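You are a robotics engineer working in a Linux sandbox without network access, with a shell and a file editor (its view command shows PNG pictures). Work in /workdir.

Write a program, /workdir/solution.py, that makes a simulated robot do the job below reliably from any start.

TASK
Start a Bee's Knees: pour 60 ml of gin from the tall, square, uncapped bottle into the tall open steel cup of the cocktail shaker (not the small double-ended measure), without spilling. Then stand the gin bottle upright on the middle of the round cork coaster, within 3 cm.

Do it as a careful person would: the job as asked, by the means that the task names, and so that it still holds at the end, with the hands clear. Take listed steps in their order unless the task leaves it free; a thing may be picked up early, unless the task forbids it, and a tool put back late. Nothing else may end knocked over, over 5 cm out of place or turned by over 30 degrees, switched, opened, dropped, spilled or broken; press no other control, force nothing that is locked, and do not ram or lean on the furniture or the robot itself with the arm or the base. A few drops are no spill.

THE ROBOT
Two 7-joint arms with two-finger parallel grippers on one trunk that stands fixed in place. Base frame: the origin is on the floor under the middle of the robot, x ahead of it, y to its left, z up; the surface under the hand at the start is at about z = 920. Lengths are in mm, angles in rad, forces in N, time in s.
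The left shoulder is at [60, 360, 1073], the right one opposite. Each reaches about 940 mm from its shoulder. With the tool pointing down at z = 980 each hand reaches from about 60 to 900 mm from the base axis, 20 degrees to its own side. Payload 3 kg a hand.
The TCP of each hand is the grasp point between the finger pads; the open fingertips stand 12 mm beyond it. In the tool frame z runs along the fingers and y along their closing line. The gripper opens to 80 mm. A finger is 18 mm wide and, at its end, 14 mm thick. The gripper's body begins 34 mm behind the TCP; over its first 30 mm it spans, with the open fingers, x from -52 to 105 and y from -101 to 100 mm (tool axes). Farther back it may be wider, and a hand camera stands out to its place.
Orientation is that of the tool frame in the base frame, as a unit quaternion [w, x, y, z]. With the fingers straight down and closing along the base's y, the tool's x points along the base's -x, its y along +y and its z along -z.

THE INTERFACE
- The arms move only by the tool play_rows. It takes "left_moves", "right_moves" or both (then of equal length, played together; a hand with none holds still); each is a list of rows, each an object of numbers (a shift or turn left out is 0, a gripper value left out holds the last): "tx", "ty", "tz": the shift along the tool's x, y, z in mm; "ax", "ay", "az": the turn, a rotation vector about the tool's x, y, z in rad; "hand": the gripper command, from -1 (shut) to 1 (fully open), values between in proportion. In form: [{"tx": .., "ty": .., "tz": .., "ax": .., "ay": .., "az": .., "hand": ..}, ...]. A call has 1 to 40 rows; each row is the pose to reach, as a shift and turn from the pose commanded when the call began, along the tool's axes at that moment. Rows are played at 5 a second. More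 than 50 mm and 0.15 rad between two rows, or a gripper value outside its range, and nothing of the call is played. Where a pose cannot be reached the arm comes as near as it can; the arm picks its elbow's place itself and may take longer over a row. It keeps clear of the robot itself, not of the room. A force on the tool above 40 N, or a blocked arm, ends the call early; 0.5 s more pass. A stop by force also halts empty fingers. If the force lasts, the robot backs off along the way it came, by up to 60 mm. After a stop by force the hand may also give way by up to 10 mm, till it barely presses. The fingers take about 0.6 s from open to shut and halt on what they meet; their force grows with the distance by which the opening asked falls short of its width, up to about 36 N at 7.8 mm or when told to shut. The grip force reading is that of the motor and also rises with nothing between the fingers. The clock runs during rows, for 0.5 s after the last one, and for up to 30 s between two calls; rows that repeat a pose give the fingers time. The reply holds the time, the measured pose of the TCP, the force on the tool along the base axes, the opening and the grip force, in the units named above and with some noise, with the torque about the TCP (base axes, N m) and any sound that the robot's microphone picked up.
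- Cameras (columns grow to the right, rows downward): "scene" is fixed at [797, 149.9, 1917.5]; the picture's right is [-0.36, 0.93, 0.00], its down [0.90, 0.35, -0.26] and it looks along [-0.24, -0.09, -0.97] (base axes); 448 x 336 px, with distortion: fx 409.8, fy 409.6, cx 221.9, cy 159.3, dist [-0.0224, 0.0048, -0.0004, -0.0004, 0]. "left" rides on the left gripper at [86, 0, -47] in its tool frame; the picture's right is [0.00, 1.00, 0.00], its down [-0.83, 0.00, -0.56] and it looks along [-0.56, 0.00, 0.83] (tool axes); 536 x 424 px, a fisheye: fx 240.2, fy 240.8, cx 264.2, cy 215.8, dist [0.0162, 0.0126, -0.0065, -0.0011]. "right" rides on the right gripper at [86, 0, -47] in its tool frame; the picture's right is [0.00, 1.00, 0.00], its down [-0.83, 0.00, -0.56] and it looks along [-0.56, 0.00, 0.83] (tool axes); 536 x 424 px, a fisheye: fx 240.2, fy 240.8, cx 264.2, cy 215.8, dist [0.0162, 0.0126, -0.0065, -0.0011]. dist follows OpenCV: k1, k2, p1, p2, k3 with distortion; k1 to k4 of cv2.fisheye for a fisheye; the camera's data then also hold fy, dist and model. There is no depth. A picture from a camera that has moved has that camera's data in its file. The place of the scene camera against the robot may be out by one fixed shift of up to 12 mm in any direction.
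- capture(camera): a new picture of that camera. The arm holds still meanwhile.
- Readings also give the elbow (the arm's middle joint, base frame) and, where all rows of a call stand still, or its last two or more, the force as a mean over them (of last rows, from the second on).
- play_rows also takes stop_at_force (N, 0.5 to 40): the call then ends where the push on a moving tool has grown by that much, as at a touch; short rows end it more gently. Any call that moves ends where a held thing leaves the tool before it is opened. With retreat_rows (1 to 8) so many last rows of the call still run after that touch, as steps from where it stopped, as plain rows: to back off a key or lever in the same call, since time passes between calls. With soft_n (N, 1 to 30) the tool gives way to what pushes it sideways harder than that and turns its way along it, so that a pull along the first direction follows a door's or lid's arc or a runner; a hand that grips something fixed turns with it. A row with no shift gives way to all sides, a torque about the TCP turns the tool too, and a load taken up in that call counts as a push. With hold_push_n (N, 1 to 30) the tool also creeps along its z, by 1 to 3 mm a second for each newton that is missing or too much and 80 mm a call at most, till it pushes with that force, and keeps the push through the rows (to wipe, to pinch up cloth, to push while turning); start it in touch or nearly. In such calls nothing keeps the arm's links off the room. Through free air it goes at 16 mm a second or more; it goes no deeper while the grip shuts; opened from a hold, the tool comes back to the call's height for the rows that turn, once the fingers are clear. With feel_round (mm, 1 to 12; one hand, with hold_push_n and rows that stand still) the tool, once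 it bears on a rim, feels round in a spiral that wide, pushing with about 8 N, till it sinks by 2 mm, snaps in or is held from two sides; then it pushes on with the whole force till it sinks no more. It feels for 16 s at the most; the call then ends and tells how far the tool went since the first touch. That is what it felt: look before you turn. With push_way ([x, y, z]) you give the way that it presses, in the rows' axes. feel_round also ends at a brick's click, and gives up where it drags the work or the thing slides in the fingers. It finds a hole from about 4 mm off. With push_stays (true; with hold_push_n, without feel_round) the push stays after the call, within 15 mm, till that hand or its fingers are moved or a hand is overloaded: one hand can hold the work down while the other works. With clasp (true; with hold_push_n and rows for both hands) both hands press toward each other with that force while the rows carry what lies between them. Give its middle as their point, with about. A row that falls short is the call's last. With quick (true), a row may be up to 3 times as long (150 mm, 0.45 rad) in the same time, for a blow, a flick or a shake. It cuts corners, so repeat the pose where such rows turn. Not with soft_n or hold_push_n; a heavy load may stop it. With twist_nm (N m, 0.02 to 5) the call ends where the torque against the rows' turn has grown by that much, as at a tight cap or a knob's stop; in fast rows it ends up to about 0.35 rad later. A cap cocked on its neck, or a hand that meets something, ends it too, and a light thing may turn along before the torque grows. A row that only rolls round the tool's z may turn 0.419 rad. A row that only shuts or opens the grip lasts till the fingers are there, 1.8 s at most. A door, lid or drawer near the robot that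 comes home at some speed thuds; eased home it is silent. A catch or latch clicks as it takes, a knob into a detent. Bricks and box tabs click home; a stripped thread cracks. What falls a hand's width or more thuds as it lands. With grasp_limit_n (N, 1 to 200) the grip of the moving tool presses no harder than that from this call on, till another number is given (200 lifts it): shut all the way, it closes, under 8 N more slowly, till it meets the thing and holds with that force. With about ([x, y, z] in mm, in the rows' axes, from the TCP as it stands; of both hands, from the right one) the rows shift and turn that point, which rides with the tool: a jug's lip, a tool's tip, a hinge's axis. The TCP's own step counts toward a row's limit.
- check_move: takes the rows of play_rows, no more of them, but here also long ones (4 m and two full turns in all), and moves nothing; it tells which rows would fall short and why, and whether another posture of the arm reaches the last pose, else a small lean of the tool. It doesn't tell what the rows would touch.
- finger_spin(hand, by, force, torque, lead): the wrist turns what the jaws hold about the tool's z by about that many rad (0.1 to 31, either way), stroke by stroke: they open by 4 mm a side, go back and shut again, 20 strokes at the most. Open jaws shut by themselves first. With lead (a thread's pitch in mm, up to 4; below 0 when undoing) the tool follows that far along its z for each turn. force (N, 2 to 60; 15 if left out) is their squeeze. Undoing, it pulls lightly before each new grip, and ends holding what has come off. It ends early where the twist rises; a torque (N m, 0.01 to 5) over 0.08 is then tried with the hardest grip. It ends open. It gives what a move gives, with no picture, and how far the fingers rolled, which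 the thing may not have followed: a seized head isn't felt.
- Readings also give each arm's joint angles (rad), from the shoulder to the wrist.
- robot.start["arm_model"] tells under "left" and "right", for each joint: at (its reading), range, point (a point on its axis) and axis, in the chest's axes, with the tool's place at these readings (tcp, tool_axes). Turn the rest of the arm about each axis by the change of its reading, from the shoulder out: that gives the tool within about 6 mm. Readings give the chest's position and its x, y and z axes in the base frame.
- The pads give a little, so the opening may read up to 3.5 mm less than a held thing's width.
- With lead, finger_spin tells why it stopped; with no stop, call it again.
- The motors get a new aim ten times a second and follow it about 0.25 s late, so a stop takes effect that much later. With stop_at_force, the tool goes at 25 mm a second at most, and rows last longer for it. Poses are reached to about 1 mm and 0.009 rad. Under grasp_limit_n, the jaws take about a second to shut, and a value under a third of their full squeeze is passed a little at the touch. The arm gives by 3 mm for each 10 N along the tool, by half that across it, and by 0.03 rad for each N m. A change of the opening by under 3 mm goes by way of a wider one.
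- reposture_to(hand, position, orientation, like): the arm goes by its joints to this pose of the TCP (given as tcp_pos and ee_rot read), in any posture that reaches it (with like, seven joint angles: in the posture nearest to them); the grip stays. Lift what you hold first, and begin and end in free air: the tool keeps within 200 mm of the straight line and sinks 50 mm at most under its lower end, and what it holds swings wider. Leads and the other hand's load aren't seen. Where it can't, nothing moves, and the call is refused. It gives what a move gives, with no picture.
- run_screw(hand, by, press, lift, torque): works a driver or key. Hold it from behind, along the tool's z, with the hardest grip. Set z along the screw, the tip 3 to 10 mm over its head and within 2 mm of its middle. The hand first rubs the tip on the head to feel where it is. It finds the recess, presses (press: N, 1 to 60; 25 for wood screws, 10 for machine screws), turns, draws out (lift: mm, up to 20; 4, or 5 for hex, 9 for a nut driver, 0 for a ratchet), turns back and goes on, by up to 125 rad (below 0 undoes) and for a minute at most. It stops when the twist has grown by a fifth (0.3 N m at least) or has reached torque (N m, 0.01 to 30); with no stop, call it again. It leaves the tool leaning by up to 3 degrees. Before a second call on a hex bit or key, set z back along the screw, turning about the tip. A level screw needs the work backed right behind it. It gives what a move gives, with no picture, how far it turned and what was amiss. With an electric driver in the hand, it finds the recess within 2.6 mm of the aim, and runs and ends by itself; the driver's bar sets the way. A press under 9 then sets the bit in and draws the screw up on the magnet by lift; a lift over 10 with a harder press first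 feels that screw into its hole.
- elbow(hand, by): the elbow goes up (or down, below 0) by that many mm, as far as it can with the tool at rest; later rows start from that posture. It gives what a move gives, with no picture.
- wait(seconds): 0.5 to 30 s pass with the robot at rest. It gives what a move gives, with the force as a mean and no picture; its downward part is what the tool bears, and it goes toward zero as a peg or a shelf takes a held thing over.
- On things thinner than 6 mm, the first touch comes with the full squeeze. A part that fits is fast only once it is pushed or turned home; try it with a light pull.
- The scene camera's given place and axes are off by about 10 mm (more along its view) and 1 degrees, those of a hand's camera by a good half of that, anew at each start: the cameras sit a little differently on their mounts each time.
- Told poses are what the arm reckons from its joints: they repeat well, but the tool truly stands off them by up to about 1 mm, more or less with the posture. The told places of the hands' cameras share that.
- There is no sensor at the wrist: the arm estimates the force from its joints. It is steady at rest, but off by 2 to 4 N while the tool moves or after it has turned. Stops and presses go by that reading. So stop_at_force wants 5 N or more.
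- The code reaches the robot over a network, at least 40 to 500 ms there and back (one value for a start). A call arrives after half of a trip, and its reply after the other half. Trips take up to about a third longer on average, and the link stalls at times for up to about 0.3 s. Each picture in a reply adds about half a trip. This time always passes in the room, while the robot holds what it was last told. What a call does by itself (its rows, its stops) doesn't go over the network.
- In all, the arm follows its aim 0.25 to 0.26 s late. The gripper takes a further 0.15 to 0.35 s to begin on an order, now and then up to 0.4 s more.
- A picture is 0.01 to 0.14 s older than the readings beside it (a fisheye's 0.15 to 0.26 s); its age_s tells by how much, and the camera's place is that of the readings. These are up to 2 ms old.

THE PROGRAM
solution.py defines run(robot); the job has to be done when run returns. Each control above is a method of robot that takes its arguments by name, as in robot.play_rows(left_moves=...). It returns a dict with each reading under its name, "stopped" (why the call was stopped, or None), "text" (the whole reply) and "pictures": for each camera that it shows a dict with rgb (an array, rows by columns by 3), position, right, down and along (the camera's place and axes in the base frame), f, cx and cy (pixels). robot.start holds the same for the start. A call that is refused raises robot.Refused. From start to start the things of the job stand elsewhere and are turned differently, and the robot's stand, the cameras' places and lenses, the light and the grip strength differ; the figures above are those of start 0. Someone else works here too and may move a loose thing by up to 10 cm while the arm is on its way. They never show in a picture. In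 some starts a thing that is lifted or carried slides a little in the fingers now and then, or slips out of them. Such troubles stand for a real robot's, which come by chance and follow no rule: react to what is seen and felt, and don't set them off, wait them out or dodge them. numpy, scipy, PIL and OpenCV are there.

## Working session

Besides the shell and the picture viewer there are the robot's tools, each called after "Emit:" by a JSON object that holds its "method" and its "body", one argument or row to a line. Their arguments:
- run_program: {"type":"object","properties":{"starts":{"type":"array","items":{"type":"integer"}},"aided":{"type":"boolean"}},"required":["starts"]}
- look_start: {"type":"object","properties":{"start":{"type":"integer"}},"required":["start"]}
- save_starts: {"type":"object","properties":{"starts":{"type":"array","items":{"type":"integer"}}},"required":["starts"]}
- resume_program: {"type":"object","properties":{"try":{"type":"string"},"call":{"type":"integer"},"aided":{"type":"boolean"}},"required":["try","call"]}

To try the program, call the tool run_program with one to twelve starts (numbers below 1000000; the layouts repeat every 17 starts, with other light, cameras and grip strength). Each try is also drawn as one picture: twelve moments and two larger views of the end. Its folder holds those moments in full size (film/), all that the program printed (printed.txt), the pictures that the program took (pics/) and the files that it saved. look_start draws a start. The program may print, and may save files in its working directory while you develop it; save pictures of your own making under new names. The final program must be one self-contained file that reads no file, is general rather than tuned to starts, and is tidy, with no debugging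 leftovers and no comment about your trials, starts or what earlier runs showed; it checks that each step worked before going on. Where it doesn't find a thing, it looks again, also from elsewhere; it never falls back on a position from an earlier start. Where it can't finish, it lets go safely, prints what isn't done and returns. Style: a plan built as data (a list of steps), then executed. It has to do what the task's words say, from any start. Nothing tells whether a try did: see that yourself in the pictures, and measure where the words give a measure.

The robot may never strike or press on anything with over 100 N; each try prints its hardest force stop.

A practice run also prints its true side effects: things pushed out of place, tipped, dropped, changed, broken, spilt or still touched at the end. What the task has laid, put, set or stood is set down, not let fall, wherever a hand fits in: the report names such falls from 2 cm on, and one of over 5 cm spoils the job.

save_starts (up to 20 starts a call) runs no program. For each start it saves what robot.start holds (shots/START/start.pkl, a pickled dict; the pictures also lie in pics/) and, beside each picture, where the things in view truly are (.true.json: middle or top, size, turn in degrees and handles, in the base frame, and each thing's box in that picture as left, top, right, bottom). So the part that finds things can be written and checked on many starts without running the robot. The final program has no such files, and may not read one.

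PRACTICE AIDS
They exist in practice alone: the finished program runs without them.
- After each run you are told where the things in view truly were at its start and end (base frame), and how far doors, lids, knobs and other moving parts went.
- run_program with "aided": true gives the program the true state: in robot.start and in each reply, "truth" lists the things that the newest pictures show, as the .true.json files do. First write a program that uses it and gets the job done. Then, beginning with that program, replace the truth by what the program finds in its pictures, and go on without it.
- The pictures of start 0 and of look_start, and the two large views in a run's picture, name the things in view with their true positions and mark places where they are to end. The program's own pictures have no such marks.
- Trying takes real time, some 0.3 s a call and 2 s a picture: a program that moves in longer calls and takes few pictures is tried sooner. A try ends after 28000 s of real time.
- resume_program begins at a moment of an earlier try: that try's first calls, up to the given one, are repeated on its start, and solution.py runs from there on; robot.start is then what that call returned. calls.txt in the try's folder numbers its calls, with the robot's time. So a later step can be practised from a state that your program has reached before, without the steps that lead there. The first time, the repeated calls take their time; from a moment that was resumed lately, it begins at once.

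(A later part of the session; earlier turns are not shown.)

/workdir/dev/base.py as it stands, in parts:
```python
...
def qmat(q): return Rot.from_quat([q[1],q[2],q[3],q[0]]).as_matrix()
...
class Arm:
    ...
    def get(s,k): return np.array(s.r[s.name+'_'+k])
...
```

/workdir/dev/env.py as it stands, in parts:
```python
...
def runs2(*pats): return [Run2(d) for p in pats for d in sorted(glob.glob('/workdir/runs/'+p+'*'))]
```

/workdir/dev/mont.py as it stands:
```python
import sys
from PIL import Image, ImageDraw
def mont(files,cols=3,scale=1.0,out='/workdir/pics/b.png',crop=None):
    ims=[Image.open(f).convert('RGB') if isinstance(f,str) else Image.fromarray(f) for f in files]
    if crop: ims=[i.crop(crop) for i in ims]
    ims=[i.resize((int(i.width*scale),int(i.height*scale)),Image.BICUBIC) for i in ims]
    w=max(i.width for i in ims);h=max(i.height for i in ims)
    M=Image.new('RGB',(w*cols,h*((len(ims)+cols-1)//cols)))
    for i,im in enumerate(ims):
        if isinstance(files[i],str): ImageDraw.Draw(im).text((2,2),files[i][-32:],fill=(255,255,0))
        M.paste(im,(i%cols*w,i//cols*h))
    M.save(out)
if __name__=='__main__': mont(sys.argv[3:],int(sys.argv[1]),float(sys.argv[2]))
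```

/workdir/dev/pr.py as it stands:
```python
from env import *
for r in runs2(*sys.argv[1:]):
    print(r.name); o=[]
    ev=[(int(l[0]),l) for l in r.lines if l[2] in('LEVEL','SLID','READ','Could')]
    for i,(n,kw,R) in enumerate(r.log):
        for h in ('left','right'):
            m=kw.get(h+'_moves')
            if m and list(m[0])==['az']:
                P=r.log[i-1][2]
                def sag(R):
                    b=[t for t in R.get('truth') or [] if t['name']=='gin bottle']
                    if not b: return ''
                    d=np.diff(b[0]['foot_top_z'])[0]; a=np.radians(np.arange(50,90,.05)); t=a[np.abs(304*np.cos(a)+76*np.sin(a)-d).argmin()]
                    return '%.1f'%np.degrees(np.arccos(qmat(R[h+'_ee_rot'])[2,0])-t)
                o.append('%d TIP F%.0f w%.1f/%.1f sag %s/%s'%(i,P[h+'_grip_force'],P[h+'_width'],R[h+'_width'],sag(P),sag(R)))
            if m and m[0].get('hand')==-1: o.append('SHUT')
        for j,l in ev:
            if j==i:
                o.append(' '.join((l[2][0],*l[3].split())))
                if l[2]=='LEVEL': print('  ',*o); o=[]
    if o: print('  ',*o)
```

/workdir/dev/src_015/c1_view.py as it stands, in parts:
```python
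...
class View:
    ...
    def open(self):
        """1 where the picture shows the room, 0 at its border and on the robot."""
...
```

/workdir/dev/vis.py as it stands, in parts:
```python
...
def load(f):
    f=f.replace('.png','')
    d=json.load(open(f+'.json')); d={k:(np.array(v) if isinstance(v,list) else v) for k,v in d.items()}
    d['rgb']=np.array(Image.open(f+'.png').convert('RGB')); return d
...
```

```bash
cd /workdir; cat src/c4_held.py; cat dev/env.py; cd dev; python pr.py 015 016 2>&1 | cut -c1-200
```

```text
# ---------------------------------------------------------------- the bottle in the hand

SHOULDER = Glass(np.r_[np.arange(130, 170, 2.0), np.arange(170, 283, 1.0)])
BOTTLE_IN_TOOL = np.array([[0.0, 0, 1], [0, -1, 0], [1, 0, 0]])


def tool_of(view):
    """The TCP and the tool's axes when a hand's camera took this picture."""
    tool = view.told_axes @ CAMERA_AXES_IN_TOOL.T
    return view.picture["position"] - tool @ CAMERA_IN_TOOL, tool


def seat_support(view, seats, sigma):
    """How well the hand's view shows the bottle with its foot at each place in the tool frame."""
    tcp, tool = tool_of(view)
    middle = seats.mean(0)
    points, normals, tangents = SHOULDER.outline(view.position, tcp + tool @ middle,
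                                                 tool @ BOTTLE_IN_TOOL)
    pixel = norm(points - view.position)[:, None] / view.picture["f"]
    weight = view.sees(points) * view.sees(points + 2 * tool[:, 0])
    points = points + ((seats - middle) @ tool.T)[:, None]
    profile = ((0.7, 0), (0.15, -1.5), (0.15, -3), (-1, (1.5 + 2 * sigma) * pixel))
    return sum(share * view.support(points + offset * normals, tangents, sigma)
               for share, offset in profile) @ weight / (30 + weight.sum())


def find_seat(view, last):
    """Where the held bottle's foot is in the tool frame, and how well the view shows that."""
    layers = [lattice([-height], (-1, 0, 1), GRIP_SHORT + np.arange(-7, 7.1))
              for height in np.arange(GRIP_HEIGHT - 12, GRIP_HEIGHT + 60)]
    rough = np.concatenate([seat_support(view, layer, 2.5) for layer in layers])
    kept, new = (climb(partial(seat_support, view, sigma=1.0), start, (0.4, 0.4, 0.4), 2)
                 for start in (last, np.vstack(layers)[rough.argmax()]))
    return new if new[1] > kept[1] + 0.025 else kept


def level_support(views, seat, levels):
    """How well each view shows the gin's far edge at each of these heights over the foot."""
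    supports = []
    wall = section(np.zeros(61), np.radians(np.linspace(-55, 55, 61)), WALL)
    for view in views:
        tcp, tool = tool_of(view)
        axes = tool @ BOTTLE_IN_TOOL
        edge = (wall - np.outer(wall @ axes[2] / axes[2, 2], UP)) @ axes.T
        points = tcp + tool @ seat + edge + levels[:, None, None] * axes[:, 2]
        supports.append(view.support(points, 0.3 * np.gradient(edge, axis=0), 1.0).mean(1))
    return np.array(supports)


def find_level(views, seat, low, high):
    """The gin's level between these heights, or None if the views do not show it plainly.

    The views are of the bottle at several tilts, which tells the gin from labels and reflections.
    """
    levels = np.arange(low - 5, high + 4, 0.1)
    supports = level_support(views, seat, levels).mean(0)
    bands = ndimage.gaussian_filter1d(supports, 10) * (levels > low - 2) * (levels < high - 2)
    band = bands.argmax()
    rival = bands[np.abs(levels - levels[band]) > 3.5].max()
    print("READ", levels[band], bands[band], rival)  # DEV
    if bands[band] < max(0.11, 1.1 * rival):
        return None
    # The meniscus shows as a band, whose upper flank is the steadiest mark.
    flank = ndimage.gaussian_filter1d(supports, 6, order=1)[band:band + 35].argmin()
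    return levels[band + flank]


import glob,pickle,time,sys,os
import vis
from mont import mont
from PIL import Image
for f in sorted(glob.glob('/workdir/src/*.py')): exec(compile(open(f).read(),f,'exec'))
np.set_printoptions(linewidth=200,suppress=True,precision=2)
def loadv(f,mounts=None):
    cam=f.split('_')[-1][:-4]; v=View(cam,vis.load(f),mounts[cam] if mounts else np.zeros(6)); v.file=f; return v
def survey(run,cal=True):
    views=[loadv(f) for f in sorted(glob.glob(run+'/pics/*.png'))][:12]
    views=[v for v in views if not v.file.endswith('000_scene.png')]
    if cal:
        f='/workdir/dev/cache_'+os.path.basename(run)+'.pkl'
        if not os.path.exists(f): pickle.dump(calibrate(views),open(f,'wb'))
        m=pickle.load(open(f,'rb'))
        for v in views: v.remount(m[v.camera])
    return views
def startof(run): return int(run.rstrip('/').split('start')[-1])
def u8(a): return np.clip(a,0,255).astype(np.uint8)
from base import qmat
class Run:
    def __init__(s,name):
        s.dir=name if '/' in name else '/workdir/runs/'+name; s.name=os.path.basename(s.dir); s.log=pickle.load(open(s.dir+'/log.pkl','rb')); s.pics=[]; R={}; T={}
        files=sorted(f for f in glob.glob(s.dir+'/pics/*.png') if '/000_' not in f); k=0
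        for i,(n,kw,r) in enumerate(s.log):
            R={**R,**r}; T={**T,**{t['name']:t for t in r.get('truth') or []}}
            if n=='capture':
                assert files[k].endswith(kw['camera']+'.png')
                s.pics.append(dict(i=i,file=files[k],tag=kw.get('tag'),cam=kw['camera'],R=R,T=T)); k+=1
        f='/workdir/dev/cache_'+s.name+'.pkl'; s.mounts=None
        if not os.path.exists(f): pickle.dump(calibrate(s.views('survey')[:9]),open(f,'wb'))
        s.mounts,s.spots=pickle.load(open(f,'rb'))
        h=[p['cam'] for p in s.pics if p['tag'] in('in','shut')]; s.hand=h[0] if h else None
    def views(s,tag,cam=None):
        out=[]
        for p in s.pics:
            if p['tag'] in tag.split() and cam in (None,p['cam']):
                v=loadv(p['file'],s.mounts); v.T=p['T']; v.R=p['R']; v.i=p['i']; v.tag=p['tag']; out.append(v)
                if v.camera!='scene': v.tcp=np.array(v.R[v.camera+'_tcp_pos']); v.tool=qmat(v.R[v.camera+'_ee_rot'])
        return out
def runs(*pats): return [Run(d) for p in pats for d in sorted(glob.glob('/workdir/runs/'+p+'*'))]
def draw(v,pts,scale=1,col=(255,0,0),im=None,gain=1.):
    if im is None: im=cv2.resize(u8(v.rgb*gain),None,fx=scale,fy=scale,interpolation=cv2.INTER_CUBIC)
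    for p in ((v.project(np.reshape(pts,(-1,3)))+.5)*scale-.5).round().astype(int):
        if 0<=p[0]<im.shape[1] and 0<=p[1]<im.shape[0]: im[p[1],p[0]]=col
    return im

_S=pickle.load(open('/workdir/shots/0/start.pkl','rb'))
MODELS={n:ArmModel(_S['arm_model'][n],np.array(_S['chest position'])) for n in ('left','right')}
def hide(v,holder):
    balls=[]
    for n,m in MODELS.items():
        c,r=m.balls(np.array([v.R[n+'_joint angles']]),n==holder)
        balls+=list(zip(c[0],r))[FIRST_BOTTLE_BALL if n==v.camera else 0:]
    v.in_the_way=balls; v.remount(v.mount); return v
class Run2:
    """A run of the whole program."""
    def __init__(s,name):
        s.dir=name if '/' in name else glob.glob('/workdir/runs/'+name+'*')[0]; s.name=os.path.basename(s.dir); s.log=pickle.load(open(s.dir+'/log.pkl','rb')); s.pics=[]; R={}; T={}
        s.mounts,s.spots,s.clutter=pickle.load(open(s.dir+'/cal.pkl','rb'))
        files=sorted(f for f in glob.glob(s.dir+'/pics/*.png') if '/000_' not in f); k=0
        for i,(n,kw,r) in enumerate(s.log):
            R={**R,**r}; T={**T,**{t['name']:t for t in r.get('truth') or []}}
            if n=='capture' and k<len(files):
                assert files[k].endswith(kw['camera']+'.png')
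                s.pics.append(dict(i=i,file=files[k],cam=kw['camera'],R=R,T=T)); k+=1
        s.lines=[l.split(None,3) for l in open(s.dir+('/notes.txt' if os.path.exists(s.dir+'/notes.txt') else '/printed.txt')) if l[:1].isdigit()]
    def at(s,tag): return [int(l[0]) for l in s.lines if l[2]==tag]
    def last(s,i,n=1):
        out=[]
        for p in [p for p in s.pics if p['i']<=i][-n:]:
            v=loadv(p['file'],s.mounts); v.T=p['T']; v.R=p['R']; v.i=p['i']; out.append(v)
            if v.camera!='scene':
                v.tcp,v.tool=tool_of(v)
                if 'gin bottle' in v.T: v.true=(np.array(v.T['gin bottle']['centre'])-v.tcp)@v.tool-[152,0,0]
        return out
def runs2(*pats): return [Run2(d) for p in pats for d in sorted(glob.glob('/workdir/runs/'+p+'*'))]
015_start38
   SHUT R 184.4 0.25 0.1 L 186.1 0.0 0 79.2
   77 TIP F28 w74.8/75.1 sag 0.5/0.8 R 176.3 0.29 0.11 L 177.7 39.9 [83.43 6. ] 79.03
   88 TIP F27 w74.8/74.8 sag 0.4/0.6 R 174.4 0.23 0.08 L 175.6 49.88 [82.42 6. ] 79.32
   99 TIP F27 w75.1/75.1 sag 1.0/0.8 C not pour the gin into the shaker's cup: the right hand did not arrive: stopped in row 4 (right hand): the force on the tool changed by as much as was asked; the 
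015_start40
   SHUT R 183.7 0.23 0.06 L 185.2 0.0 0 79.2
   77 TIP F24 w75.1/75.1 sag 1.3/1.4 R 180.0 0.2 0.01 L 181.4 18.05 [83.43 6. ] 79.8
   88 TIP F24 w75.1/75.1 sag 1.2/1.1 R 172.9 0.22 0.07 L 174.3 51.78 [83.73 6. ] 79.43
   99 TIP F24 w75.1/75.1 sag 1.3/1.2 R 171.5 0.21 0.08 L 172.8 58.9 [82.8 4. ] 79.47
   C not stand the bottle on the coaster: the coaster is no longer seen. SHUT
015_start51
   SHUT SHUT SHUT R 182.1 0.18 0.07 L 183.0 0.0 0 79.2
   146 TIP F22 w76.3/76.3 sag 4.1/4.2 SHUT R 183.0 0.19 0.05 L 185.8 -13.3 [83.43 6. ] 79.8
   175 TIP F21 w75.2/75.9 sag 1.8/3.9 R 175.3 0.17 0.05 L 178.1 23.28 [84.2 6. ] 80.09
   186 TIP F21 w75.2/75.2 sag 1.4/1.3 SHUT R 172.2 0.27 0.06 L 173.9 43.23 [83.91 6. ] 80.27
   215 TIP F22 w75.2/75.2 sag 1.0/0.9 R 170.1 0.27 0.09 L 171.7 53.68 [83.55 6. ] 80.4
   226 TIP F21 w75.2/75.2 sag 1.2/1.1 R 166.4 0.28 0.09 L 167.8 72.2 [83.61 4. ] 79.3
015_start52
   SHUT R 183.9 0.27 0.14 L 185.7 0.0 0 79.2
   82 TIP F30 w74.9/74.9 sag 0.6/0.3 R 176.5 0.29 0.06 L 178.0 36.58 [83.43 6. ] 79.17
   93 TIP F30 w74.9/74.9 sag 0.3/0.3 R 173.1 0.35 0.04 L 174.3 54.15 [82.66 6. ] 79.07
   104 TIP F30 w74.9/74.9 sag 0.4/0.2 R 171.2 0.36 0.04 L 172.3 63.65 [82.56 3. ] 78.6
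015_start53
   SHUT SHUT R 185.0 0.18 0.11 L 187.0 0.0 0 79.2
   138 TIP F43 w74.8/74.8 sag 0.4/0.2 R 177.5 0.18 0.07 L 179.0 38.0 [83.43 6. ] 79.11
   149 TIP F43 w74.8/74.8 sag 0.3/0.5 R 174.4 0.2 0.13 L 175.7 53.68 [82.56 6. ] 79.07
   160 TIP F43 w74.8/74.8 sag 0.2/0.4 R 172.3 0.2 0.13 L 173.6 63.65 [82.28 4. ] 78.68
015_start59
   SHUT SHUT C not pour the gin into the shaker's cup: the left hand did not arrive: stopped in row 5 (left hand): the force on the tool passed its limit at 40 N (the readings are from after the stop)
015_start61
   SHUT SHUT R 184.7 0.22 0.05 L 186.1 0.0 0 79.2
   142 TIP F27 w74.9/74.9 sag 0.6/0.5 R 176.9 0.23 0.06 L 178.2 37.53 [83.43 6. ] 79.13
   153 TIP F27 w75.1/75.1 sag 1.5/1.7 R 176.5 0.19 0.04 L 178.1 38.0 [82.59 6. ] 79.73
   164 TIP F26 w74.9/74.9 sag 0.6/0.5 R 171.6 0.22 0.08 L 173.1 61.75 [83.18 6. ] 79.22
   C not see that it stands there: the bottle is no longer where it stood.
015_start64
   SHUT R 182.8 0.38 0.08 L 184.2 0.0 0 79.2
   77 TIP F22 w75.1/75.1 sag 0.7/1.0 R 178.0 0.38 0.08 L 179.3 23.28 [83.43 6. ] 79.8
   88 TIP F22 w75.1/75.1 sag 0.9/0.9 R 172.7 0.3 0.14 L 173.9 48.93 [83.62 6. ] 79.67
   99 TIP F22 w75.1/75.1 sag 0.9/1.0 R 170.1 0.4 0.1 L 171.5 60.33 [82.93 5. ] 79.47
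015_start66
   SHUT SHUT R 181.2 0.39 0.2 L 182.8 0.0 0 79.2
   140 TIP F33 w75.2/75.2 sag 0.8/1.1 R 172.5 0.34 0.07 L 173.9 42.28 [83.43 6. ] 78.93
   151 TIP F33 w75.2/75.2 sag 0.7/0.8 R 169.8 0.28 0.07 L 170.9 56.53 [82.24 6. ] 78.83
   166 TIP F33 w75.2/75.2 sag 0.8/0.7 R 169.2 0.34 0.02 L 170.5 58.43 [82.33 2. ] 79.26
015_start67
   SHUT SHUT C not pour the gin into the shaker's cup: the right hand did not arrive: stopped in row 4 (right hand): the force on the tool changed by as much as was asked; the commanded pose now lies 
   451 TIP F44 w74.9/74.9 sag 0.1/0.3 R 176.2 0.19 0.03 L 177.8 42.75 [83.43 6. ] 78.91
   462 TIP F44 w74.9/74.9 sag 0.3/0.5 R 173.4 0.13 0.06 L 175.1 55.58 [82.2 6. ] 78.88
   473 TIP F44 w74.9/74.5 sag 0.3/0.5 R 171.8 0.15 0.07 L 173.4 63.65 [82.09 3. ] 78.37
   C not stand the bottle on the coaster: the coaster is no longer seen. C not clear the hand: the right hand did not arrive: stopped in row 6 (right hand): the force on the tool changed by as much as
016_start38
   SHUT R 184.6 0.27 0.09 S [ 0. -0.3 0.1] 0.7 L 186.8 0.0 0 79.2
   90 TIP F27 w75.1/75.1 sag 0.8/0.7 R 177.5 0.25 0.11 S [ 0.3 -0.2 0.1] 0.8 L 180.2 31.35 [83.43 6. ] 79.41
   111 TIP F27 w74.8/74.8 sag 0.3/0.4 R 170.8 0.21 0.09 S [-3.2 -0.1 0.2] 0.5 R 173.8 0.28 0.09 S [ 0.2 -0.3 0.3] 0.5 L 176.1 50.83 [83.05 6. ] 79.37
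   148 TIP F27 w74.8/74.8 sag 0.5/0.4 R 171.0 0.31 0.07 S [ 0.3 -0.1 0.3] 0.5 L 173.2 64.6 [82.53 5. ] 78.9
016_start40
   SHUT SHUT R 184.7 0.25 0.04 S [-0.3 0.1 0.1] 0.9 L 187.0 0.0 0 79.2
   98 TIP F24 w74.9/74.9 sag 0.9/0.8 R 177.7 0.27 0.0 S [-0.5 0. 0. ] 1.3 L 180.3 31.83 [83.43 6. ] 79.39
   119 TIP F24 w74.9/74.9 sag 0.6/0.8 R 174.1 0.25 0.04 S [-0.3 0.1 0.1] 0.8 L 176.3 50.83 [83.01 6. ] 79.36
   140 TIP F24 w74.9/74.9 sag 0.8/1.1 R 172.3 0.25 0.04 S [-0.6 0.1 0. ] 1.1 L 174.6 58.9 [82.52 5. ] 79.36
016_start51
   SHUT SHUT R 184.8 0.22 0.08 S [-0.3 0.2 0.2] 0.4 L 186.5 0.0 0 79.2
   152 TIP F21 w75.2/75.2 sag 1.7/1.6 R 180.8 0.22 0.06 S [-0.2 -0.1 0. ] 0.0 L 182.1 20.9 [83.43 6. ] 79.60000000000001
   173 TIP F21 w75.2/75.9 sag 1.6/3.4 SHUT R 180.3 0.22 0.07 S [-0.6 0.1 0. ] 0.4 L 182.1 20.9 [83.47 6. ] 80.00000000000001
   202 TIP F21 w75.2/76.3 sag 1.3/4.6 SHUT R 174.7 0.28 0.06 S [-0.4 0.1 0.2] 0.1 L 176.4 47.98 [83.87 6. ] 79.87
   231 TIP F21 w76.6/76.6 sag 5.7/5.9 SHUT R 173.7 0.27 0.04 S [0.2 0.1 0. ] 1.5 L 176.8 46.08 [83.17 5. ] 80.27
   260 TIP F21 w75.2/75.2 sag 0.9/0.6 R 169.8 0.2 0.06 S [-7.8 0.3 0.1] 0.6 SHUT R 169.9 0.29 0.1 S [-0.3 0.1 0. ] 1.0 L 172.3 67.45 [83.44 6. ] 79.58
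016_start59
   SHUT SHUT SHUT R 183.7 0.28 0.16 S [0. 0. 0.] 1.4 L 187.0 0.0 0 79.2
   160 TIP F28 w74.9/74.9 sag 0.4/0.5 R 174.7 0.28 0.07 S [0.1 0. 0.1] 1.8 L 178.4 40.85 [83.43 6. ] 78.99
   181 TIP F28 w74.9/74.9 sag 0.3/0.4 R 172.9 0.27 0.07 S [0. 0. 0.] 1.4 L 176.1 51.78 [82.35 6. ] 79.18
   202 TIP F28 w74.9/74.9 sag 1.2/1.0 R 172.3 0.26 0.11 S [ 0.2 -0.1 0.1] 1.1 L 174.9 57.48 [82.54 4. ] 79.39
   223 TIP F28 w75.5/75.5 sag 2.8/2.8 SHUT SHUT R 171.2 0.29 0.07 S [-0.2 -0.3 0.1] 1.7 L 174.6 58.9 [82.57 2. ] 79.74
016_start64
   SHUT R 181.5 0.37 0.06 S [-1.6 0.9 0.1] 3.9 R 181.4 0.37 0.06 S [-1. 0.8 0. ] 3.7 L 186.4 0.0 0 79.2
   106 TIP F22 w75.1/75.1 sag 1.0/0.8 R 175.7 0.37 0.04 S [-3.4 0.4 -0.1] 5.2 R 176.4 0.36 0.04 S [-1.7 0.5 0. ] 4.0 R 177.3 0.37 0.04 S [-2.2 0.3 -0.1] 3.2 R 177.4 0.38 0.05 S [-2.2 0.4 -0.1] 2.9 R 1
   191 TIP F22 w75.2/75.2 sag 1.2/1.2 R 176.9 0.37 0.06 S [0.1 0. 0.2] 0.6 L 178.9 35.63 [83.47 6. ] 80.00000000000001
   212 TIP F22 w75.2/75.2 sag 1.2/1.3 R 173.7 0.4 0.1 S [-0.3 0.3 0. ] 1.3 L 176.4 47.5 [83.52 6. ] 80.31
   233 TIP F22 w75.2/75.2 sag 1.4/1.6 R 171.4 0.41 0.06 S [0.3 0.1 0. ] 0.9 L 173.7 60.33 [83.63 5. ] 80.07
016_start67
   SHUT SHUT R 184.9 0.17 0.04 S [-0.1 0. -0.1] 1.0 L 187.3 0.0 0 79.2
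   152 TIP F44 w74.9/74.9 sag 0.5/0.5 R 177.2 0.21 0.05 S [0.1 0. 0.1] 0.8 L 179.0 39.43 [83.43 6. ] 79.05
   173 TIP F44 w74.9/74.9 sag 0.4/0.5 R 173.8 0.23 0.05 S [0. 0. 0.] 1.1 L 176.0 53.68 [82.45 6. ] 79.05
   194 TIP F44 w74.9/74.9 sag 0.4/0.4 R 171.4 0.23 0.06 S [0.1 0. 0.1] 1.0 L 173.7 64.6 [82.26 4. ] 78.57
```

```bash
cd /workdir; cat src/b_arm.py; cat dev/e7.py
```

```text
# ---------------------------------------------------------------- the arm's model

# Balls that cover the links, as (link, x, y, z, radius) from the shoulder with all joints
# at zero; y counts toward the robot's middle.
LINK_BALLS = np.array([
    (2, 0, 0, 110, 62), (2, 0, 0, 200, 62), (3, 40, 40, 270, 58), (3, 82, 55, 316, 58),
    (4, 82, -55, 316, 58), (4, 25, -30, 375, 60), (5, 0, 0, 440, 60), (5, 0, 20, 500, 58),
    (5, 0, 72, 570, 40), (5, 0, 85, 635, 42), (5, 0, 80, 700, 54), (6, 0, 5, 700, 50),
    (6, -88, 0, 660, 50), (6, -88, 0, 720, 48), (6, -88, 0, 780, 46)], float)
# Balls that cover the gripper with its camera, as (x, y, z, radius) in the tool frame.
HAND_BALLS = np.array([
    (-5, -68, -62, 42), (-5, 68, -62, 42), (-10, -22, -65, 43), (-10, 22, -65, 43),
    (86, 0, -52, 25), (55, 0, -110, 35), (0, -52, -8, 20), (0, 52, -8, 20)], float)
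# Balls that cover the held bottle, likewise.
BOTTLE_BALLS = np.array(
    [(height - GRIP_HEIGHT, 0, GRIP_SHORT, radius)
     for height, radius in [(60, 46), (110, 46), (160, 46), (200, 42), (250, 18), (290, 15)]]
    + [(12 - GRIP_HEIGHT, y, GRIP_SHORT + z, 14) for y in (-26, 26) for z in (-26, 26)])
STRETCHED_ELBOW = 0.47
WRIST_BEHIND = 207.0


def axis_turns(axis, angles):
    """Rotation matrices about one unit axis, by many angles."""
    cross = np.cross(np.eye(3), axis)
    angles = angles[:, None, None]
    return np.eye(3) + np.sin(angles) * cross + (1 - np.cos(angles)) * (cross @ cross)


class ArmModel:
    """Kinematics and shape of one arm. Postures come as arrays of n by 7 angles."""

    def __init__(self, model, chest):
        self.points = np.array(model["point"]) + chest
        self.axes = np.array(model["axis"]) / norm(model["axis"])[:, None]
        self.tcp = np.array(model["tcp"]) + chest
        self.tool = Rotation.from_matrix(np.array(model["tool_axes"]).T).as_matrix()
        tcp, tool, points, axes, _ = self.forward(-np.array([model["at"]]))
        self.tcp, self.tool, self.points, self.axes = tcp[0], tool[0], points[0], axes[0]
        self.low, self.high = np.array(model["range"]).T
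        self.low[3] = STRETCHED_ELBOW
        self.shoulder = self.points[0]
        self.side = np.sign(self.shoulder[1])
        self.link_balls = self.shoulder + LINK_BALLS[:, 1:4] * [1, -self.side, 1]

    def forward(self, q):
        """The TCP, the tool's axes, the joints' points and axes, and the links' motions."""
        spin, shift = np.tile(np.eye(3), (len(q), 1, 1)), np.zeros((len(q), 3))
        points, axes, links = [], [], []
        for point, axis, angles in zip(self.points, self.axes, q.T):
            points.append(spin @ point + shift)
            axes.append(spin @ axis)
            spin = spin @ axis_turns(axis, angles)
            shift = points[-1] - spin @ point
            links.append((spin, shift))
        return (spin @ self.tcp + shift, spin @ self.tool,
                np.stack(points, 1), np.stack(axes, 1), links)

    def pose(self, q):
        tcp, tool, *_ = self.forward(np.array([q]))
        return tcp[0], tool[0]

    def _converge(self, q, residual, rounds):
        """Damped least squares on residual(tcp, tool), which gives errors and their rows."""
        q = q.copy()
        live = np.arange(len(q))
        for _ in range(rounds):
            if not len(live):
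                break
            tcp, tool, points, axes, _ = self.forward(q[live])
            error, rows = residual(tcp, tool, live)
            jacobian = np.concatenate([np.cross(axes, tcp[:, None] - points) / 300, axes], 2)
            off = norm(error) > 3e-4
            live, error, jacobian = live[off], error[off], jacobian[off][:, :, rows]
            gram = jacobian.transpose(0, 2, 1) @ jacobian + 1e-3 * np.eye(len(rows))
            step = (jacobian @ np.linalg.solve(gram, error[..., None]))[..., 0]
            step /= np.maximum(1, np.abs(step).max(1, initial=0) / 0.4)[:, None]
            q[live] = np.clip(q[live] + step, self.low + 0.03, self.high - 0.03)
        return q, ~np.isin(np.arange(len(q)), live)

    def solve(self, q, tcps, tools, rounds=12):
        """The postures nearest to q that reach these poses, and which of them do."""
        def residual(tcp, tool, live):
            twist = rotvec_of(tools[live] @ tool.transpose(0, 2, 1))
            return np.hstack([(tcps[live] - tcp) / 300, twist]), [0, 1, 2, 3, 4, 5]
        return self._converge(q, residual, rounds)

    def hold_upright(self, q, heights):
        """The postures nearest to q with the camera on top and the TCP at these heights."""
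        def residual(tcp, tool, live):
            lean = np.cross(tool[:, :, 0], UP)
            lean *= (np.arccos(np.clip(tool[:, 2, 0], -1, 1)) / (norm(lean) + 1e-9))[:, None]
            return np.column_stack([(heights[live] - tcp[:, 2]) / 300, lean[:, :2]]), [2, 3, 4]
        return self._converge(q, residual, 20)

    def balls(self, q, loaded):
        """Middles and radii of the balls that cover the arm, the hand and its load."""
        tcp, tool, _, _, links = self.forward(q)
        middles = [links[int(link) - 1][0] @ ball + links[int(link) - 1][1]
                   for link, ball in zip(LINK_BALLS[:, 0], self.link_balls)]
        riding = np.vstack([HAND_BALLS, BOTTLE_BALLS]) if loaded else HAND_BALLS
        middles += [tcp + tool @ ball[:3] for ball in riding]
        return np.stack(middles, 1), np.r_[LINK_BALLS[:, 4], riding[:, 3]]

    def raised(self, tcps, tools, rise):
        """Where a lift ends, which curves toward the shoulder if the arm is stretched."""
        inward = (self.shoulder - tcps + WRIST_BEHIND * tools[..., 2]) * [1, 1, 0]
        height = tcps[..., 2] + rise + 88 - self.shoulder[2]
        reach = np.sqrt(np.maximum(660 ** 2 - height ** 2, 0))
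        return tcps + rise * UP + inward * np.clip(1 - reach / norm(inward), 0, None)[..., None]

    def joint_room(self, q):
        return np.minimum(q - self.low, self.high - q).min(1)


# ---------------------------------------------------------------- planning

ALL_HEADINGS = np.radians(np.arange(-180, 180, 12))
MAST = (-160.0, 0.0, 40.0, 2000.0)
FIRST_WRIST_BALL, FIRST_HAND_BALL = 8, len(LINK_BALLS)
FIRST_BOTTLE_BALL = len(LINK_BALLS) + len(HAND_BALLS)


def post_gaps(middles, radii, posts):
    """The least gap of each posture's balls to upright posts (x, y, radius, top z)."""
    posts = np.reshape(posts, (-1, 4))
    aside = np.hypot(middles[..., 0, None] - posts[:, 0],
                     middles[..., 1, None] - posts[:, 1]) - posts[:, 2]
    above = middles[..., 2, None] - posts[:, 3]
    gaps = np.hypot(np.maximum(aside, 0), np.maximum(above, 0)) - radii[:, None]
    return gaps.min((1, 2), initial=1e3)


def ball_gaps(middles, radii, other_middles, other_radii):
    gaps = norm(middles[:, :, None] - other_middles[:, None]) - other_radii
    return (gaps.min(2) - radii).min(1)


@dataclass
class Stations:
    """Ways to do one piece of work, each with the postures that belong to it."""
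    heading: np.ndarray
    roll: np.ndarray        # the sense in which the wrist turns to pour
    can_rest: np.ndarray    # whether the bottle can be lowered onto the counter there
    at: np.ndarray
    lifted: np.ndarray      # with the bottle, over the place
    back: np.ndarray        # without it, backed off
    hover: np.ndarray       # over that
    cost: np.ndarray

    @classmethod
    def only(cls, q):
        """The one station at which the arm stands, with the bottle lifted."""
        return cls(*np.zeros((3, 1)), *[q[None]] * 4, np.zeros(1))

    def __getitem__(self, index):
        return Stations(**{name: value[index] for name, value in vars(self).items()})

    def __len__(self):
        return len(self.cost)


class Planner:
    """Plans one arm's postures among the things on the counter and the resting arm."""

    def __init__(self, arm, other_balls, clutter, cup=None):
        self.arm, self.other, self.clutter, self.cup = arm, other_balls, list(clutter), cup
        self.cup_posts = [] if cup is None else [(*cup, CUP_RADIUS, COUNTER_Z + CUP_HEIGHT)]
        self.body = [MAST, (*arm.shoulder[:2] * [1, -1], 120.0, arm.shoulder[2] + 70)]
        self.column = (*arm.shoulder[:2], 105.0, arm.shoulder[2] + 60)
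        self.random = np.random.default_rng(0)

    def gap(self, q, loaded, posts=(), arm_posts=(), pouring=False):
        """Free room round each posture; arm_posts count for the links alone."""
        middles, radii = self.arm.balls(q, loaded)

        def part(start, stop):
            return middles[:, start:stop], radii[start:stop]

        things = np.minimum.reduce([
            post_gaps(middles, radii, self.clutter + list(posts)),
            post_gaps(*part(0, FIRST_HAND_BALL if pouring else None), self.cup_posts),
            post_gaps(*part(0, FIRST_HAND_BALL), arm_posts),
            (middles[..., 2] - radii)[:, :FIRST_BOTTLE_BALL].min(1) - COUNTER_Z - 40])
        robot = np.minimum.reduce([
            post_gaps(middles, radii, self.body),
            post_gaps(*part(FIRST_WRIST_BALL, None), self.column),
            ball_gaps(*part(FIRST_WRIST_BALL, FIRST_HAND_BALL), *part(0, 2)),
            ball_gaps(*part(FIRST_HAND_BALL, None), *part(0, FIRST_WRIST_BALL)) - 25,
            ball_gaps(middles, radii, self.other[0][:, ::2], self.other[1][::2]) - 40])
        return np.minimum(things, 2 * robot + 10)

    def _postures(self, tcps, tools, tries):
        """Distinct postures that reach these poses, with the index of the pose of each."""
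        index = np.repeat(np.arange(len(tcps)), tries)
        wrists = norm(tcps - WRIST_BEHIND * tools[:, :, 2] - self.arm.shoulder)
        index = index[wrists[index] < 810]
        seeds = self.random.uniform(self.arm.low, self.arm.high, (len(index), 7))
        q, good = self.arm.solve(seeds, tcps[index], tools[index], 45)
        q, index = q[good], index[good]
        _, first = np.unique(np.column_stack([index, np.round(q / 0.15)]), axis=0,
                             return_index=True)
        return q[first], index[first]

    def _cost(self, q, **gap_arguments):
        """How tight each posture is: 0 with room to spare, infinite with too little."""
        gap, room = self.gap(q, **gap_arguments), self.arm.joint_room(q)
        cost = 8 * np.clip(1 - gap / 45, 0, None) ** 2 + 6 * np.clip(1 - room / 0.3, 0, None) ** 2
        return np.where((gap > 6) & (room > 0.06), cost, np.inf)

    def _slide(self, q, shifts, spin=0.0, **gap_arguments):
        """Follows shifts of the tool and a spin about the vertical: last postures and cost."""
        tcps, tools, *_ = self.arm.forward(q)
        cost = self._cost(q, **gap_arguments)
        for count, shift in enumerate(shifts, 1):
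            onward, good = self.arm.solve(q, tcps + shift,
                                          turn(UP * spin * count / len(shifts)) @ tools)
            good &= np.abs(onward - q).max(1) < 0.45
            q = onward
            cost = np.where(good, np.maximum(cost, self._cost(q, **gap_arguments)), np.inf)
        return q, cost

    def _lift(self, q, rise, **gap_arguments):
        tcps, tools, *_ = self.arm.forward(q)
        shift = self.arm.raised(tcps, tools, rise) - tcps
        return self._slide(q, [shift * [share ** 2, share ** 2, share]
                               for share in (0.2, 0.4, 0.6, 0.8, 1)], **gap_arguments)

    def _withdraw(self, q, headings, xy, rise):
        """Follows the empty hand back from the bottle and up: both postures and the cost."""
        back, cost = self._slide(q, [-share * STAND_OFF * way(headings) for share in (0.5, 1)],
                                 loaded=False, arm_posts=bottle_posts(xy))
        hover, cost_up = self._lift(back, rise, loaded=False, arm_posts=bottle_posts(xy))
        return back, hover, np.maximum(cost, cost_up)

    @staticmethod
    def _rank(**fields):
        blank = np.zeros(len(fields["cost"]))
        stations = Stations(**{"roll": blank, "can_rest": blank, **fields})
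        return stations[np.argsort(stations.cost)[:min(400, np.isfinite(stations.cost).sum())]]

    def stands(self, xy, floor, headings=ALL_HEADINGS):
        """Ways to take up, or set down, the bottle with its foot at this place and height."""
        tcps = over(xy, floor + GRIP_HEIGHT) - GRIP_SHORT * way(headings)
        q, index = self._postures(tcps, level_tool(headings), min(150, 750 // len(headings)))
        headings = headings[index]
        lifted, cost = self._lift(q, CARRY_LIFT - floor, loaded=True)
        back, hover, cost_back = self._withdraw(q, headings, xy, HOVER_LIFT)
        return self._rank(heading=headings, at=q, lifted=lifted, back=back, hover=hover,
                          cost=np.maximum(cost, cost_back))

    def pours(self, can_stand):
        """Ways to hold the bottle beside the cup so that a roll of the wrist pours into it."""
        headings = np.tile(ALL_HEADINGS, 2)
        rolls = np.repeat([-1.0, 1.0], len(ALL_HEADINGS))
        tcps = np.array([pour_place(self.cup, heading, roll, GRIP_HEIGHT, GRIP_SHORT)
                         for heading, roll in zip(headings, rolls)])
        q, index = self._postures(tcps, level_tool(headings), 24)
        lifted, cost = self._lift(q, COUNTER_Z + GRIP_HEIGHT + CARRY_LIFT - tcps[0, 2],
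                                  loaded=True)
        for tilt in np.radians([25, 45, 65, 89]):
            rolled = q + np.outer(rolls[index] * tilt, self.wrist_roll())
            cost = np.maximum(cost, self._cost(rolled, loaded=True, pouring=True))
        _, cost_down = self._slide(q, [(COUNTER_Z + GRIP_HEIGHT - tcps[0, 2]) * UP], loaded=True)
        can_rest = np.array([can_stand(tcp[:2]) for tcp in tcps])[index] & np.isfinite(cost_down)
        return self._rank(heading=headings[index], roll=rolls[index], can_rest=can_rest, at=q,
                          lifted=lifted, back=q, hover=lifted,
                          cost=np.where(can_rest, np.maximum(cost, cost_down), cost + 7))

    def spins(self, xy, floor, spin):
        """Ways to take the bottle by its neck and spin it by this much where it stands."""
        tcps = np.tile(over(xy, floor + NECK_HEIGHT), (len(ALL_HEADINGS), 1))
        q, index = self._postures(tcps, level_tool(ALL_HEADINGS) @ turn([0, -NECK_DIP, 0]), 10)
        headings = ALL_HEADINGS[index]
        rise = GRIP_HEIGHT + HOVER_LIFT - NECK_HEIGHT
        back, hover, cost_in = self._withdraw(q, headings, xy, rise)
        end, cost = self._slide(q, np.zeros((6, 3)), spin, loaded=False)
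        *_, cost_out = self._withdraw(end, headings + spin, xy, rise)
        return self._rank(heading=headings, at=q, lifted=end, back=back, hover=hover,
                          cost=np.maximum.reduce([cost_in, cost, cost_out]))

    def wrist_roll(self):
        """The change of the joints that rolls the tool by one rad about its z."""
        return np.r_[np.zeros(6), np.sign(self.arm.axes[6] @ self.arm.tool[:, 2])]

    def carry(self, start, goal):
        """Postures from start to goal that keep the bottle upright and high, or None."""
        count = int(np.abs(goal - start).max() / 0.06) + 2
        heights = np.linspace(self.arm.pose(start)[0][2], self.arm.pose(goal)[0][2], count)
        path, good = self.arm.hold_upright(np.linspace(start, goal, count), heights)
        if not good.all() or np.abs(np.diff(path, axis=0)).max() > 0.25:
            return None
        return path if self.gap(path, True).min() > 4 else None

    def chain(self, legs):
        """The cheapest stations, one of each leg, that carries can join, and their cost."""
        if not all(len(leg) for leg in legs):
            return None, np.inf
        links = [0.25 * norm(a.lifted[:, None] - b.lifted) ** 2 for a, b in zip(legs, legs[1:])]
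        for _ in range(60):
            total, came_from = legs[0].cost, []
            for link, leg in zip(links, legs[1:]):
                came_from.append((total[:, None] + link).argmin(0))
                total = (total[:, None] + link).min(0) + leg.cost
            if not np.isfinite(total.min()):
                break
            picks = [total.argmin()]
            for earlier in reversed(came_from):
                picks.insert(0, earlier[picks[0]])
            chosen = [leg[pick] for leg, pick in zip(legs, picks)]
            broken = [k for k in range(len(links))
                      if self.carry(chosen[k].lifted, chosen[k + 1].lifted) is None]
            if not broken:
                return chosen, total.min()
            for k in broken:
                alike = [norm(legs[j].lifted - chosen[j].lifted) < 0.5 for j in (k, k + 1)]
                links[k][np.ix_(*alike)] = np.inf
        return None, np.inf

    def travel(self, start, goal, posts):
        """Postures from start to goal for the empty hand, well off everything, or None."""
        ends = np.array([start, goal])
        end_gaps = self.gap(ends, False, posts)
        end_gaps -= 0.2 * np.abs(end_gaps) + 2

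        def line(a, b):
            return np.linspace(a, b, int(np.abs(b - a).max() / 0.05) + 2)

        def free(a, b):
            path = line(a, b)
            from_ends = np.abs(path[:, None] - ends).max(2)
            wanted = np.minimum(45, (end_gaps + 30 * from_ends).min(1))
            return (self.gap(path, False, posts) >= wanted).all()

        trees = [[(start, None)], [(goal, None)]]
        corners = [start, goal] if free(start, goal) else None
        for attempt in range(1500):
            if corners:
                break
            grown, facing = trees[attempt % 2], trees[1 - attempt % 2]
            aim = self.random.uniform(self.arm.low + 0.1, self.arm.high - 0.1)
            near = min(grown, key=lambda node: norm(node[0] - aim))
            new = near[0] + (aim - near[0]) * min(1, 0.8 / norm(aim - near[0]))
            if not free(near[0], new):
                continue
            grown.append((new, near))
            mate = min(facing, key=lambda node: norm(node[0] - new))
            if free(new, mate[0]):
                halves = [list(lineage(grown[-1])), list(lineage(mate))]
                corners = halves[attempt % 2][::-1] + halves[1 - attempt % 2]
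        if not corners:
            return None
        route, here = [start], 0
        while here < len(corners) - 1:
            here = next(k for k in range(len(corners) - 1, here, -1)
                        if k == here + 1 or free(corners[here], corners[k]))
            route.append(corners[here])
        return np.vstack([line(a, b) for a, b in zip(route, route[1:])])


def lineage(node):
    while node:
        yield node[0]
        node = node[1]


def bottle_posts(xy):
    return [(xy[0], xy[1], 48.0, COUNTER_Z + 235), (xy[0], xy[1], 18.0, COUNTER_Z + BOTTLE_HEIGHT)]


def pour_place(cup, heading, roll, grip_height, mouth_ahead):
    """Where the TCP stands so that the tilted bottle's lip is over the cup."""
    tool = level_tool(heading) @ turn([0, 0, roll * POUR_TILT])
    lip = np.array([BOTTLE_HEIGHT - grip_height + 6, roll * 12.0, mouth_ahead])
    return over(cup, CUP_HEIGHT + LIP_OVER_RIM) - tool @ lip



_pt=Job.pour_tcp
Job.pour_tcp=lambda self,st:_pt(self,st)-70*way(st.heading)
Job.cup_is_beside=lambda s,v:True
```

```bash
cd /workdir/dev; cat > ft.py <<'E'
from env import *
import re
D=[]
for r in runs2('009','013','014','015','016'):
    lv=[(int(l[0]),l[3]) for l in r.lines if l[2]=='LEVEL']
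    tips=[]
    for i,(n,kw,R) in enumerate(r.log):
        for h in ('left','right'):
            m=kw.get(h+'_moves')
            if m and list(m[0])==['az']:
                P=r.log[i-1][2]
                def sag(R):
                    b=[t for t in R.get('truth') or [] if t['name']=='gin bottle']
                    if not b: return np.nan
                    d=np.diff(b[0]['foot_top_z'])[0]; a=np.radians(np.arange(50,90,.05)); t=a[np.abs(304*np.cos(a)+76*np.sin(a)-d).argmin()]
                    return np.degrees(np.arccos(qmat(R[h+'_ee_rot'])[2,0])-t)
                az=[abs(x['az']) for x in m]; tilt=np.degrees(np.arccos(qmat(P[h+'_ee_rot'])[2,0])+max(az)); rows=sum(np.array(az)==max(az))
                b=[l for j,l in lv if j<i]; a=[l for j,l in lv if j>i]
                if not a or not b: continue
                try: p0=float(b[-1].split()[1]); p1=float(a[0].split()[1])
                except Exception as e: continue
                D.append((r.name,tilt,rows,sag(P),sag(R),P[h+'_width'],R[h+'_width'],P[h+'_grip_force'],p0,p1,R['time']-P['time'],len(m)))
for d in D: print(d[0],np.array(d[1:]))
pickle.dump(D,open('flow.pkl','wb'))
E
python ft.py
```

```text
Traceback (most recent call last):
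  File "/workdir/dev/ft.py", line 4, in <module>
    for r in runs2('009','013','014','015','016'):
             ~~~~~^^^^^^^^^^^^^^^^^^^^^^^^^^^^^^^
  File "/workdir/dev/env.py", line 77, in runs2
    def runs2(*pats): return [Run2(d) for p in pats for d in sorted(glob.glob('/workdir/runs/'+p+'*'))]
                              ~~~~^^^
  File "/workdir/dev/env.py", line 60, in __init__
    s.mounts,s.spots,s.clutter=pickle.load(open(s.dir+'/cal.pkl','rb'))
                                           ~~~~^^^^^^^^^^^^^^^^^^^^^^^
FileNotFoundError: [Errno 2] No such file or directory: '/workdir/runs/009_start34/cal.pkl'
```

```bash
cd /workdir/dev; ls ../runs/*/cal.pkl | cut -d/ -f3 | tr '\n' ' '; sed -i "s/runs2('009','013','014','015','016')/runs2('013','014','015','016')/" ft.py; python ft.py
```

```text
010_start39 011_start39 012_start39 013_start51 013_start63 014_start51 014_start63 015_start38 015_start40 015_start51 015_start52 015_start53 015_start59 015_start61 015_start64 015_start66 015_start67 016_start38 016_start40 016_start51 016_start59 016_start64 016_start67 014_start63 [83.43  6.    0.18 -0.01 74.9  74.9  37.4   0.   42.28  2.6  10.  ]
014_start63 [82.24  6.    0.18  0.13 74.9  74.9  37.8  42.28 59.85  2.6  10.  ]
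015_start38 [83.43  6.    0.53  0.83 74.8  75.1  27.8   0.   39.9   2.8  10.  ]
015_start38 [82.42  6.    0.42  0.55 74.8  74.8  27.3  39.9  49.88  2.8  10.  ]
015_start38 [82.53  5.    0.99  0.85 75.1  75.1  27.   49.88 61.75  2.6   9.  ]
015_start40 [83.43  6.    1.32  1.43 75.1  75.1  24.2   0.   18.05  2.9  10.  ]
015_start40 [83.73  6.    1.2   1.05 75.1  75.1  24.1  18.05 51.78  2.9  10.  ]
015_start40 [82.8   4.    1.3   1.19 75.1  75.1  24.   51.78 58.9   2.6   8.  ]
015_start51 [ 83.43   6.     4.12   4.17  76.3   76.3   21.5    0.   -13.3    2.8   10.  ]
015_start51 [ 84.2    6.     1.77   3.87  75.2   75.9   20.7  -13.3   23.28   2.9   10.  ]
015_start51 [83.91  6.    1.36  1.26 75.2  75.2  20.9  23.28 43.23  2.8  10.  ]
015_start51 [83.55  6.    0.95  0.89 75.2  75.2  21.5  43.23 53.68  3.   10.  ]
015_start51 [83.61  4.    1.15  1.06 75.2  75.2  20.7  53.68 72.2   2.3   8.  ]
015_start52 [83.43  6.    0.55  0.3  74.9  74.9  29.9   0.   36.58  2.6  10.  ]
015_start52 [82.66  6.    0.28  0.32 74.9  74.9  29.6  36.58 54.15  2.7  10.  ]
015_start52 [82.56  3.    0.43  0.16 74.9  74.9  30.   54.15 63.65  2.2   7.  ]
015_start53 [83.43  6.    0.38  0.19 74.8  74.8  42.9   0.   38.    2.7  10.  ]
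015_start53 [82.56  6.    0.3   0.54 74.8  74.8  42.9  38.   53.68  2.6  10.  ]
015_start53 [82.28  4.    0.23  0.38 74.8  74.8  43.2  53.68 63.65  2.4   8.  ]
015_start61 [83.43  6.    0.62  0.46 74.9  74.9  26.7   0.   37.53  3.   10.  ]
015_start61 [82.59  6.    1.49  1.7  75.1  75.1  26.9  37.53 38.    3.   10.  ]
015_start61 [83.18  6.    0.58  0.49 74.9  74.9  26.2  38.   61.75  3.   10.  ]
015_start64 [83.43  6.    0.74  1.03 75.1  75.1  22.2   0.   23.28  2.6  10.  ]
015_start64 [83.62  6.    0.94  0.87 75.1  75.1  22.5  23.28 48.93  2.7  10.  ]
015_start64 [82.93  5.    0.9   1.01 75.1  75.1  22.2  48.93 60.33  2.4   9.  ]
015_start66 [83.43  6.    0.79  1.08 75.2  75.2  32.6   0.   42.28  2.6  10.  ]
015_start66 [82.24  6.    0.67  0.85 75.2  75.2  33.1  42.28 56.53  2.6  10.  ]
015_start66 [82.33  2.    0.79  0.71 75.2  75.2  33.2  56.53 58.43  1.9   6.  ]
015_start67 [83.43  6.    0.14  0.31 74.9  74.9  43.7   0.   42.75  2.7  10.  ]
015_start67 [82.2   6.    0.26  0.55 74.9  74.9  43.9  42.75 55.58  2.6  10.  ]
015_start67 [82.09  3.    0.32  0.46 74.9  74.5  43.9  55.58 63.65  2.1   7.  ]
016_start38 [83.43  6.    0.81  0.69 75.1  75.1  26.9   0.   31.35  2.7  10.  ]
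016_start38 [83.05  6.    0.25  0.45 74.8  74.8  27.3  31.35 50.83  2.9  10.  ]
016_start38 [82.53  5.    0.47  0.39 74.8  74.8  26.9  50.83 64.6   2.6   9.  ]
016_start40 [83.43  6.    0.91  0.85 74.9  74.9  24.2   0.   31.83  3.1  10.  ]
016_start40 [83.01  6.    0.6   0.76 74.9  74.9  24.   31.83 50.83  3.   10.  ]
016_start40 [82.52  5.    0.8   1.08 74.9  74.9  24.3  50.83 58.9   2.8   9.  ]
016_start51 [83.43  6.    1.7   1.63 75.2  75.2  21.1   0.   20.9   2.9  10.  ]
016_start51 [83.47  6.    1.62  3.43 75.2  75.9  21.1  20.9  20.9   2.7  10.  ]
016_start51 [83.87  6.    1.34  4.63 75.2  76.3  20.8  20.9  47.98  2.7  10.  ]
016_start51 [83.17  5.    5.73  5.86 76.6  76.6  21.   47.98 46.08  2.5   9.  ]
016_start51 [83.44  6.    0.89  0.62 75.2  75.2  21.   46.08 67.45  2.9  10.  ]
016_start59 [83.43  6.    0.41  0.49 74.9  74.9  28.2   0.   40.85  2.6  10.  ]
016_start59 [82.35  6.    0.29  0.37 74.9  74.9  27.8  40.85 51.78  2.7  10.  ]
016_start59 [82.54  4.    1.16  1.01 74.9  74.9  28.2  51.78 57.48  3.1   8.  ]
016_start59 [82.57  2.    2.77  2.82 75.5  75.5  27.7  57.48 58.9   1.9   6.  ]
016_start64 [83.43  6.    0.99  0.83 75.1  75.1  21.7   0.   20.9   2.6  10.  ]
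016_start64 [83.47  6.    1.24  1.22 75.2  75.2  22.1  20.9  35.63  2.6  10.  ]
016_start64 [83.52  6.    1.21  1.26 75.2  75.2  21.8  35.63 47.5   2.6  10.  ]
016_start64 [83.63  5.    1.37  1.55 75.2  75.2  21.8  47.5  60.33  2.4   9.  ]
016_start67 [83.43  6.    0.47  0.46 74.9  74.9  43.8   0.   39.43  2.6  10.  ]
016_start67 [82.45  6.    0.4   0.5  74.9  74.9  44.3  39.43 53.68  2.7  10.  ]
016_start67 [82.26  4.    0.42  0.4  74.9  74.9  44.2  53.68 64.6   2.2   8.  ]
```

```bash
cd /workdir/dev; cat > ft2.py <<'E'
import pickle,numpy as np
from scipy import optimize
np.set_printoptions(linewidth=200,suppress=True,precision=2)
D=[d for d in pickle.load(open('flow.pkl','rb')) if max(d[3],d[4])<2 and d[0] not in('015_start51','015_start66')]
A=np.array([d[1:] for d in D]); tilt,rows,s0,s1,w0,w1,F,p0,p1=A.T[:9]
def model(x,p,sag):
    k,t0,M,r0=x; V=p0.copy()
    for _ in range(40): V+=k*np.maximum(0,tilt-sag-t0-V*M)**p*(rows+r0)/40
    return V-p0
for p in (1,1.5,2):
    r=optimize.least_squares(lambda x:model(x,p,(s0+s1)/2)-(p1-p0),[1,80,.02,0],loss='soft_l1',f_scale=2); print(p,r.x*[1,1,100,1],np.sqrt((r.fun**2).mean())); print(r.fun.round(1))
print((p1-p0).round(1))
E
python ft2.py
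```

```text
1 [  0.13  80.25   1.74 109.79] 3.7013462070279664
[-0.9 -3.  -6.4  3.2 -5.3  6.1 -6.5 -1.9  0.2  2.2  4.5  0.7  0.7  0.5 -2.2  0.9 -0.7  7.3  1.8  0.1 -3.3 -2.1 -1.7  1.2  5.9 -1.  -1.1  1.4 -2.1 -0.6  0.3 -4.4  3.2 -1.6  9.4  7.1  7.   1.7 -3.1
 -0.  -2.1]
1.5 [ 0.1  79.81  1.55 70.76] 3.399330562178153
[ 0.9 -3.6 -6.7  2.6 -4.6  4.5 -7.3 -0.9  0.8  1.3  4.   1.7 -0.1  0.4 -2.   2.9 -1.3  6.6  1.3 -0.1 -2.  -2.3 -1.   0.7  5.3 -1.3 -1.8  0.4 -1.3 -2.4 -0.2 -3.9  2.5 -0.3  8.6  5.9  6.1  1.1 -2.7
 -0.7 -1.9]
2 [ 0.1  79.21  1.48 24.76] 3.3231295850145735
[ 1.7 -3.6 -6.8  2.6 -4.2  3.8 -7.7 -0.5  0.9  1.   3.3  2.2 -0.3  0.3 -2.1  3.9 -1.6  6.1  1.  -0.2 -1.5 -2.1 -0.9  0.5  5.  -1.5 -2.2  0.1 -0.9 -3.  -0.4 -3.8  2.5  0.2  8.2  5.4  5.8  0.8 -2.6
 -0.7 -1.9]
[42.3 17.6 39.9 10.  11.9 18.  33.7  7.1 36.6 17.6  9.5 38.  15.7 10.  37.5  0.5 23.8 23.3 25.6 11.4 42.8 12.8  8.1 31.4 19.5 13.8 31.8 19.   8.1 20.9 21.4 40.8 10.9  5.7 20.9 14.7 11.9 12.8 39.4
 14.2 10.9]/workdir/dev/ft2.py:8: RuntimeWarning: overflow encountered in power
  for _ in range(40): V+=k*np.maximum(0,tilt-sag-t0-V*M)**p*(rows+r0)/40
/workdir/dev/ft2.py:8: RuntimeWarning: overflow encountered in square
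  for _ in range(40): V+=k*np.maximum(0,tilt-sag-t0-V*M)**p*(rows+r0)/40
/workdir/dev/ft2.py:8: RuntimeWarning: overflow encountered in multiply
  for _ in range(40): V+=k*np.maximum(0,tilt-sag-t0-V*M)**p*(rows+r0)/40
```

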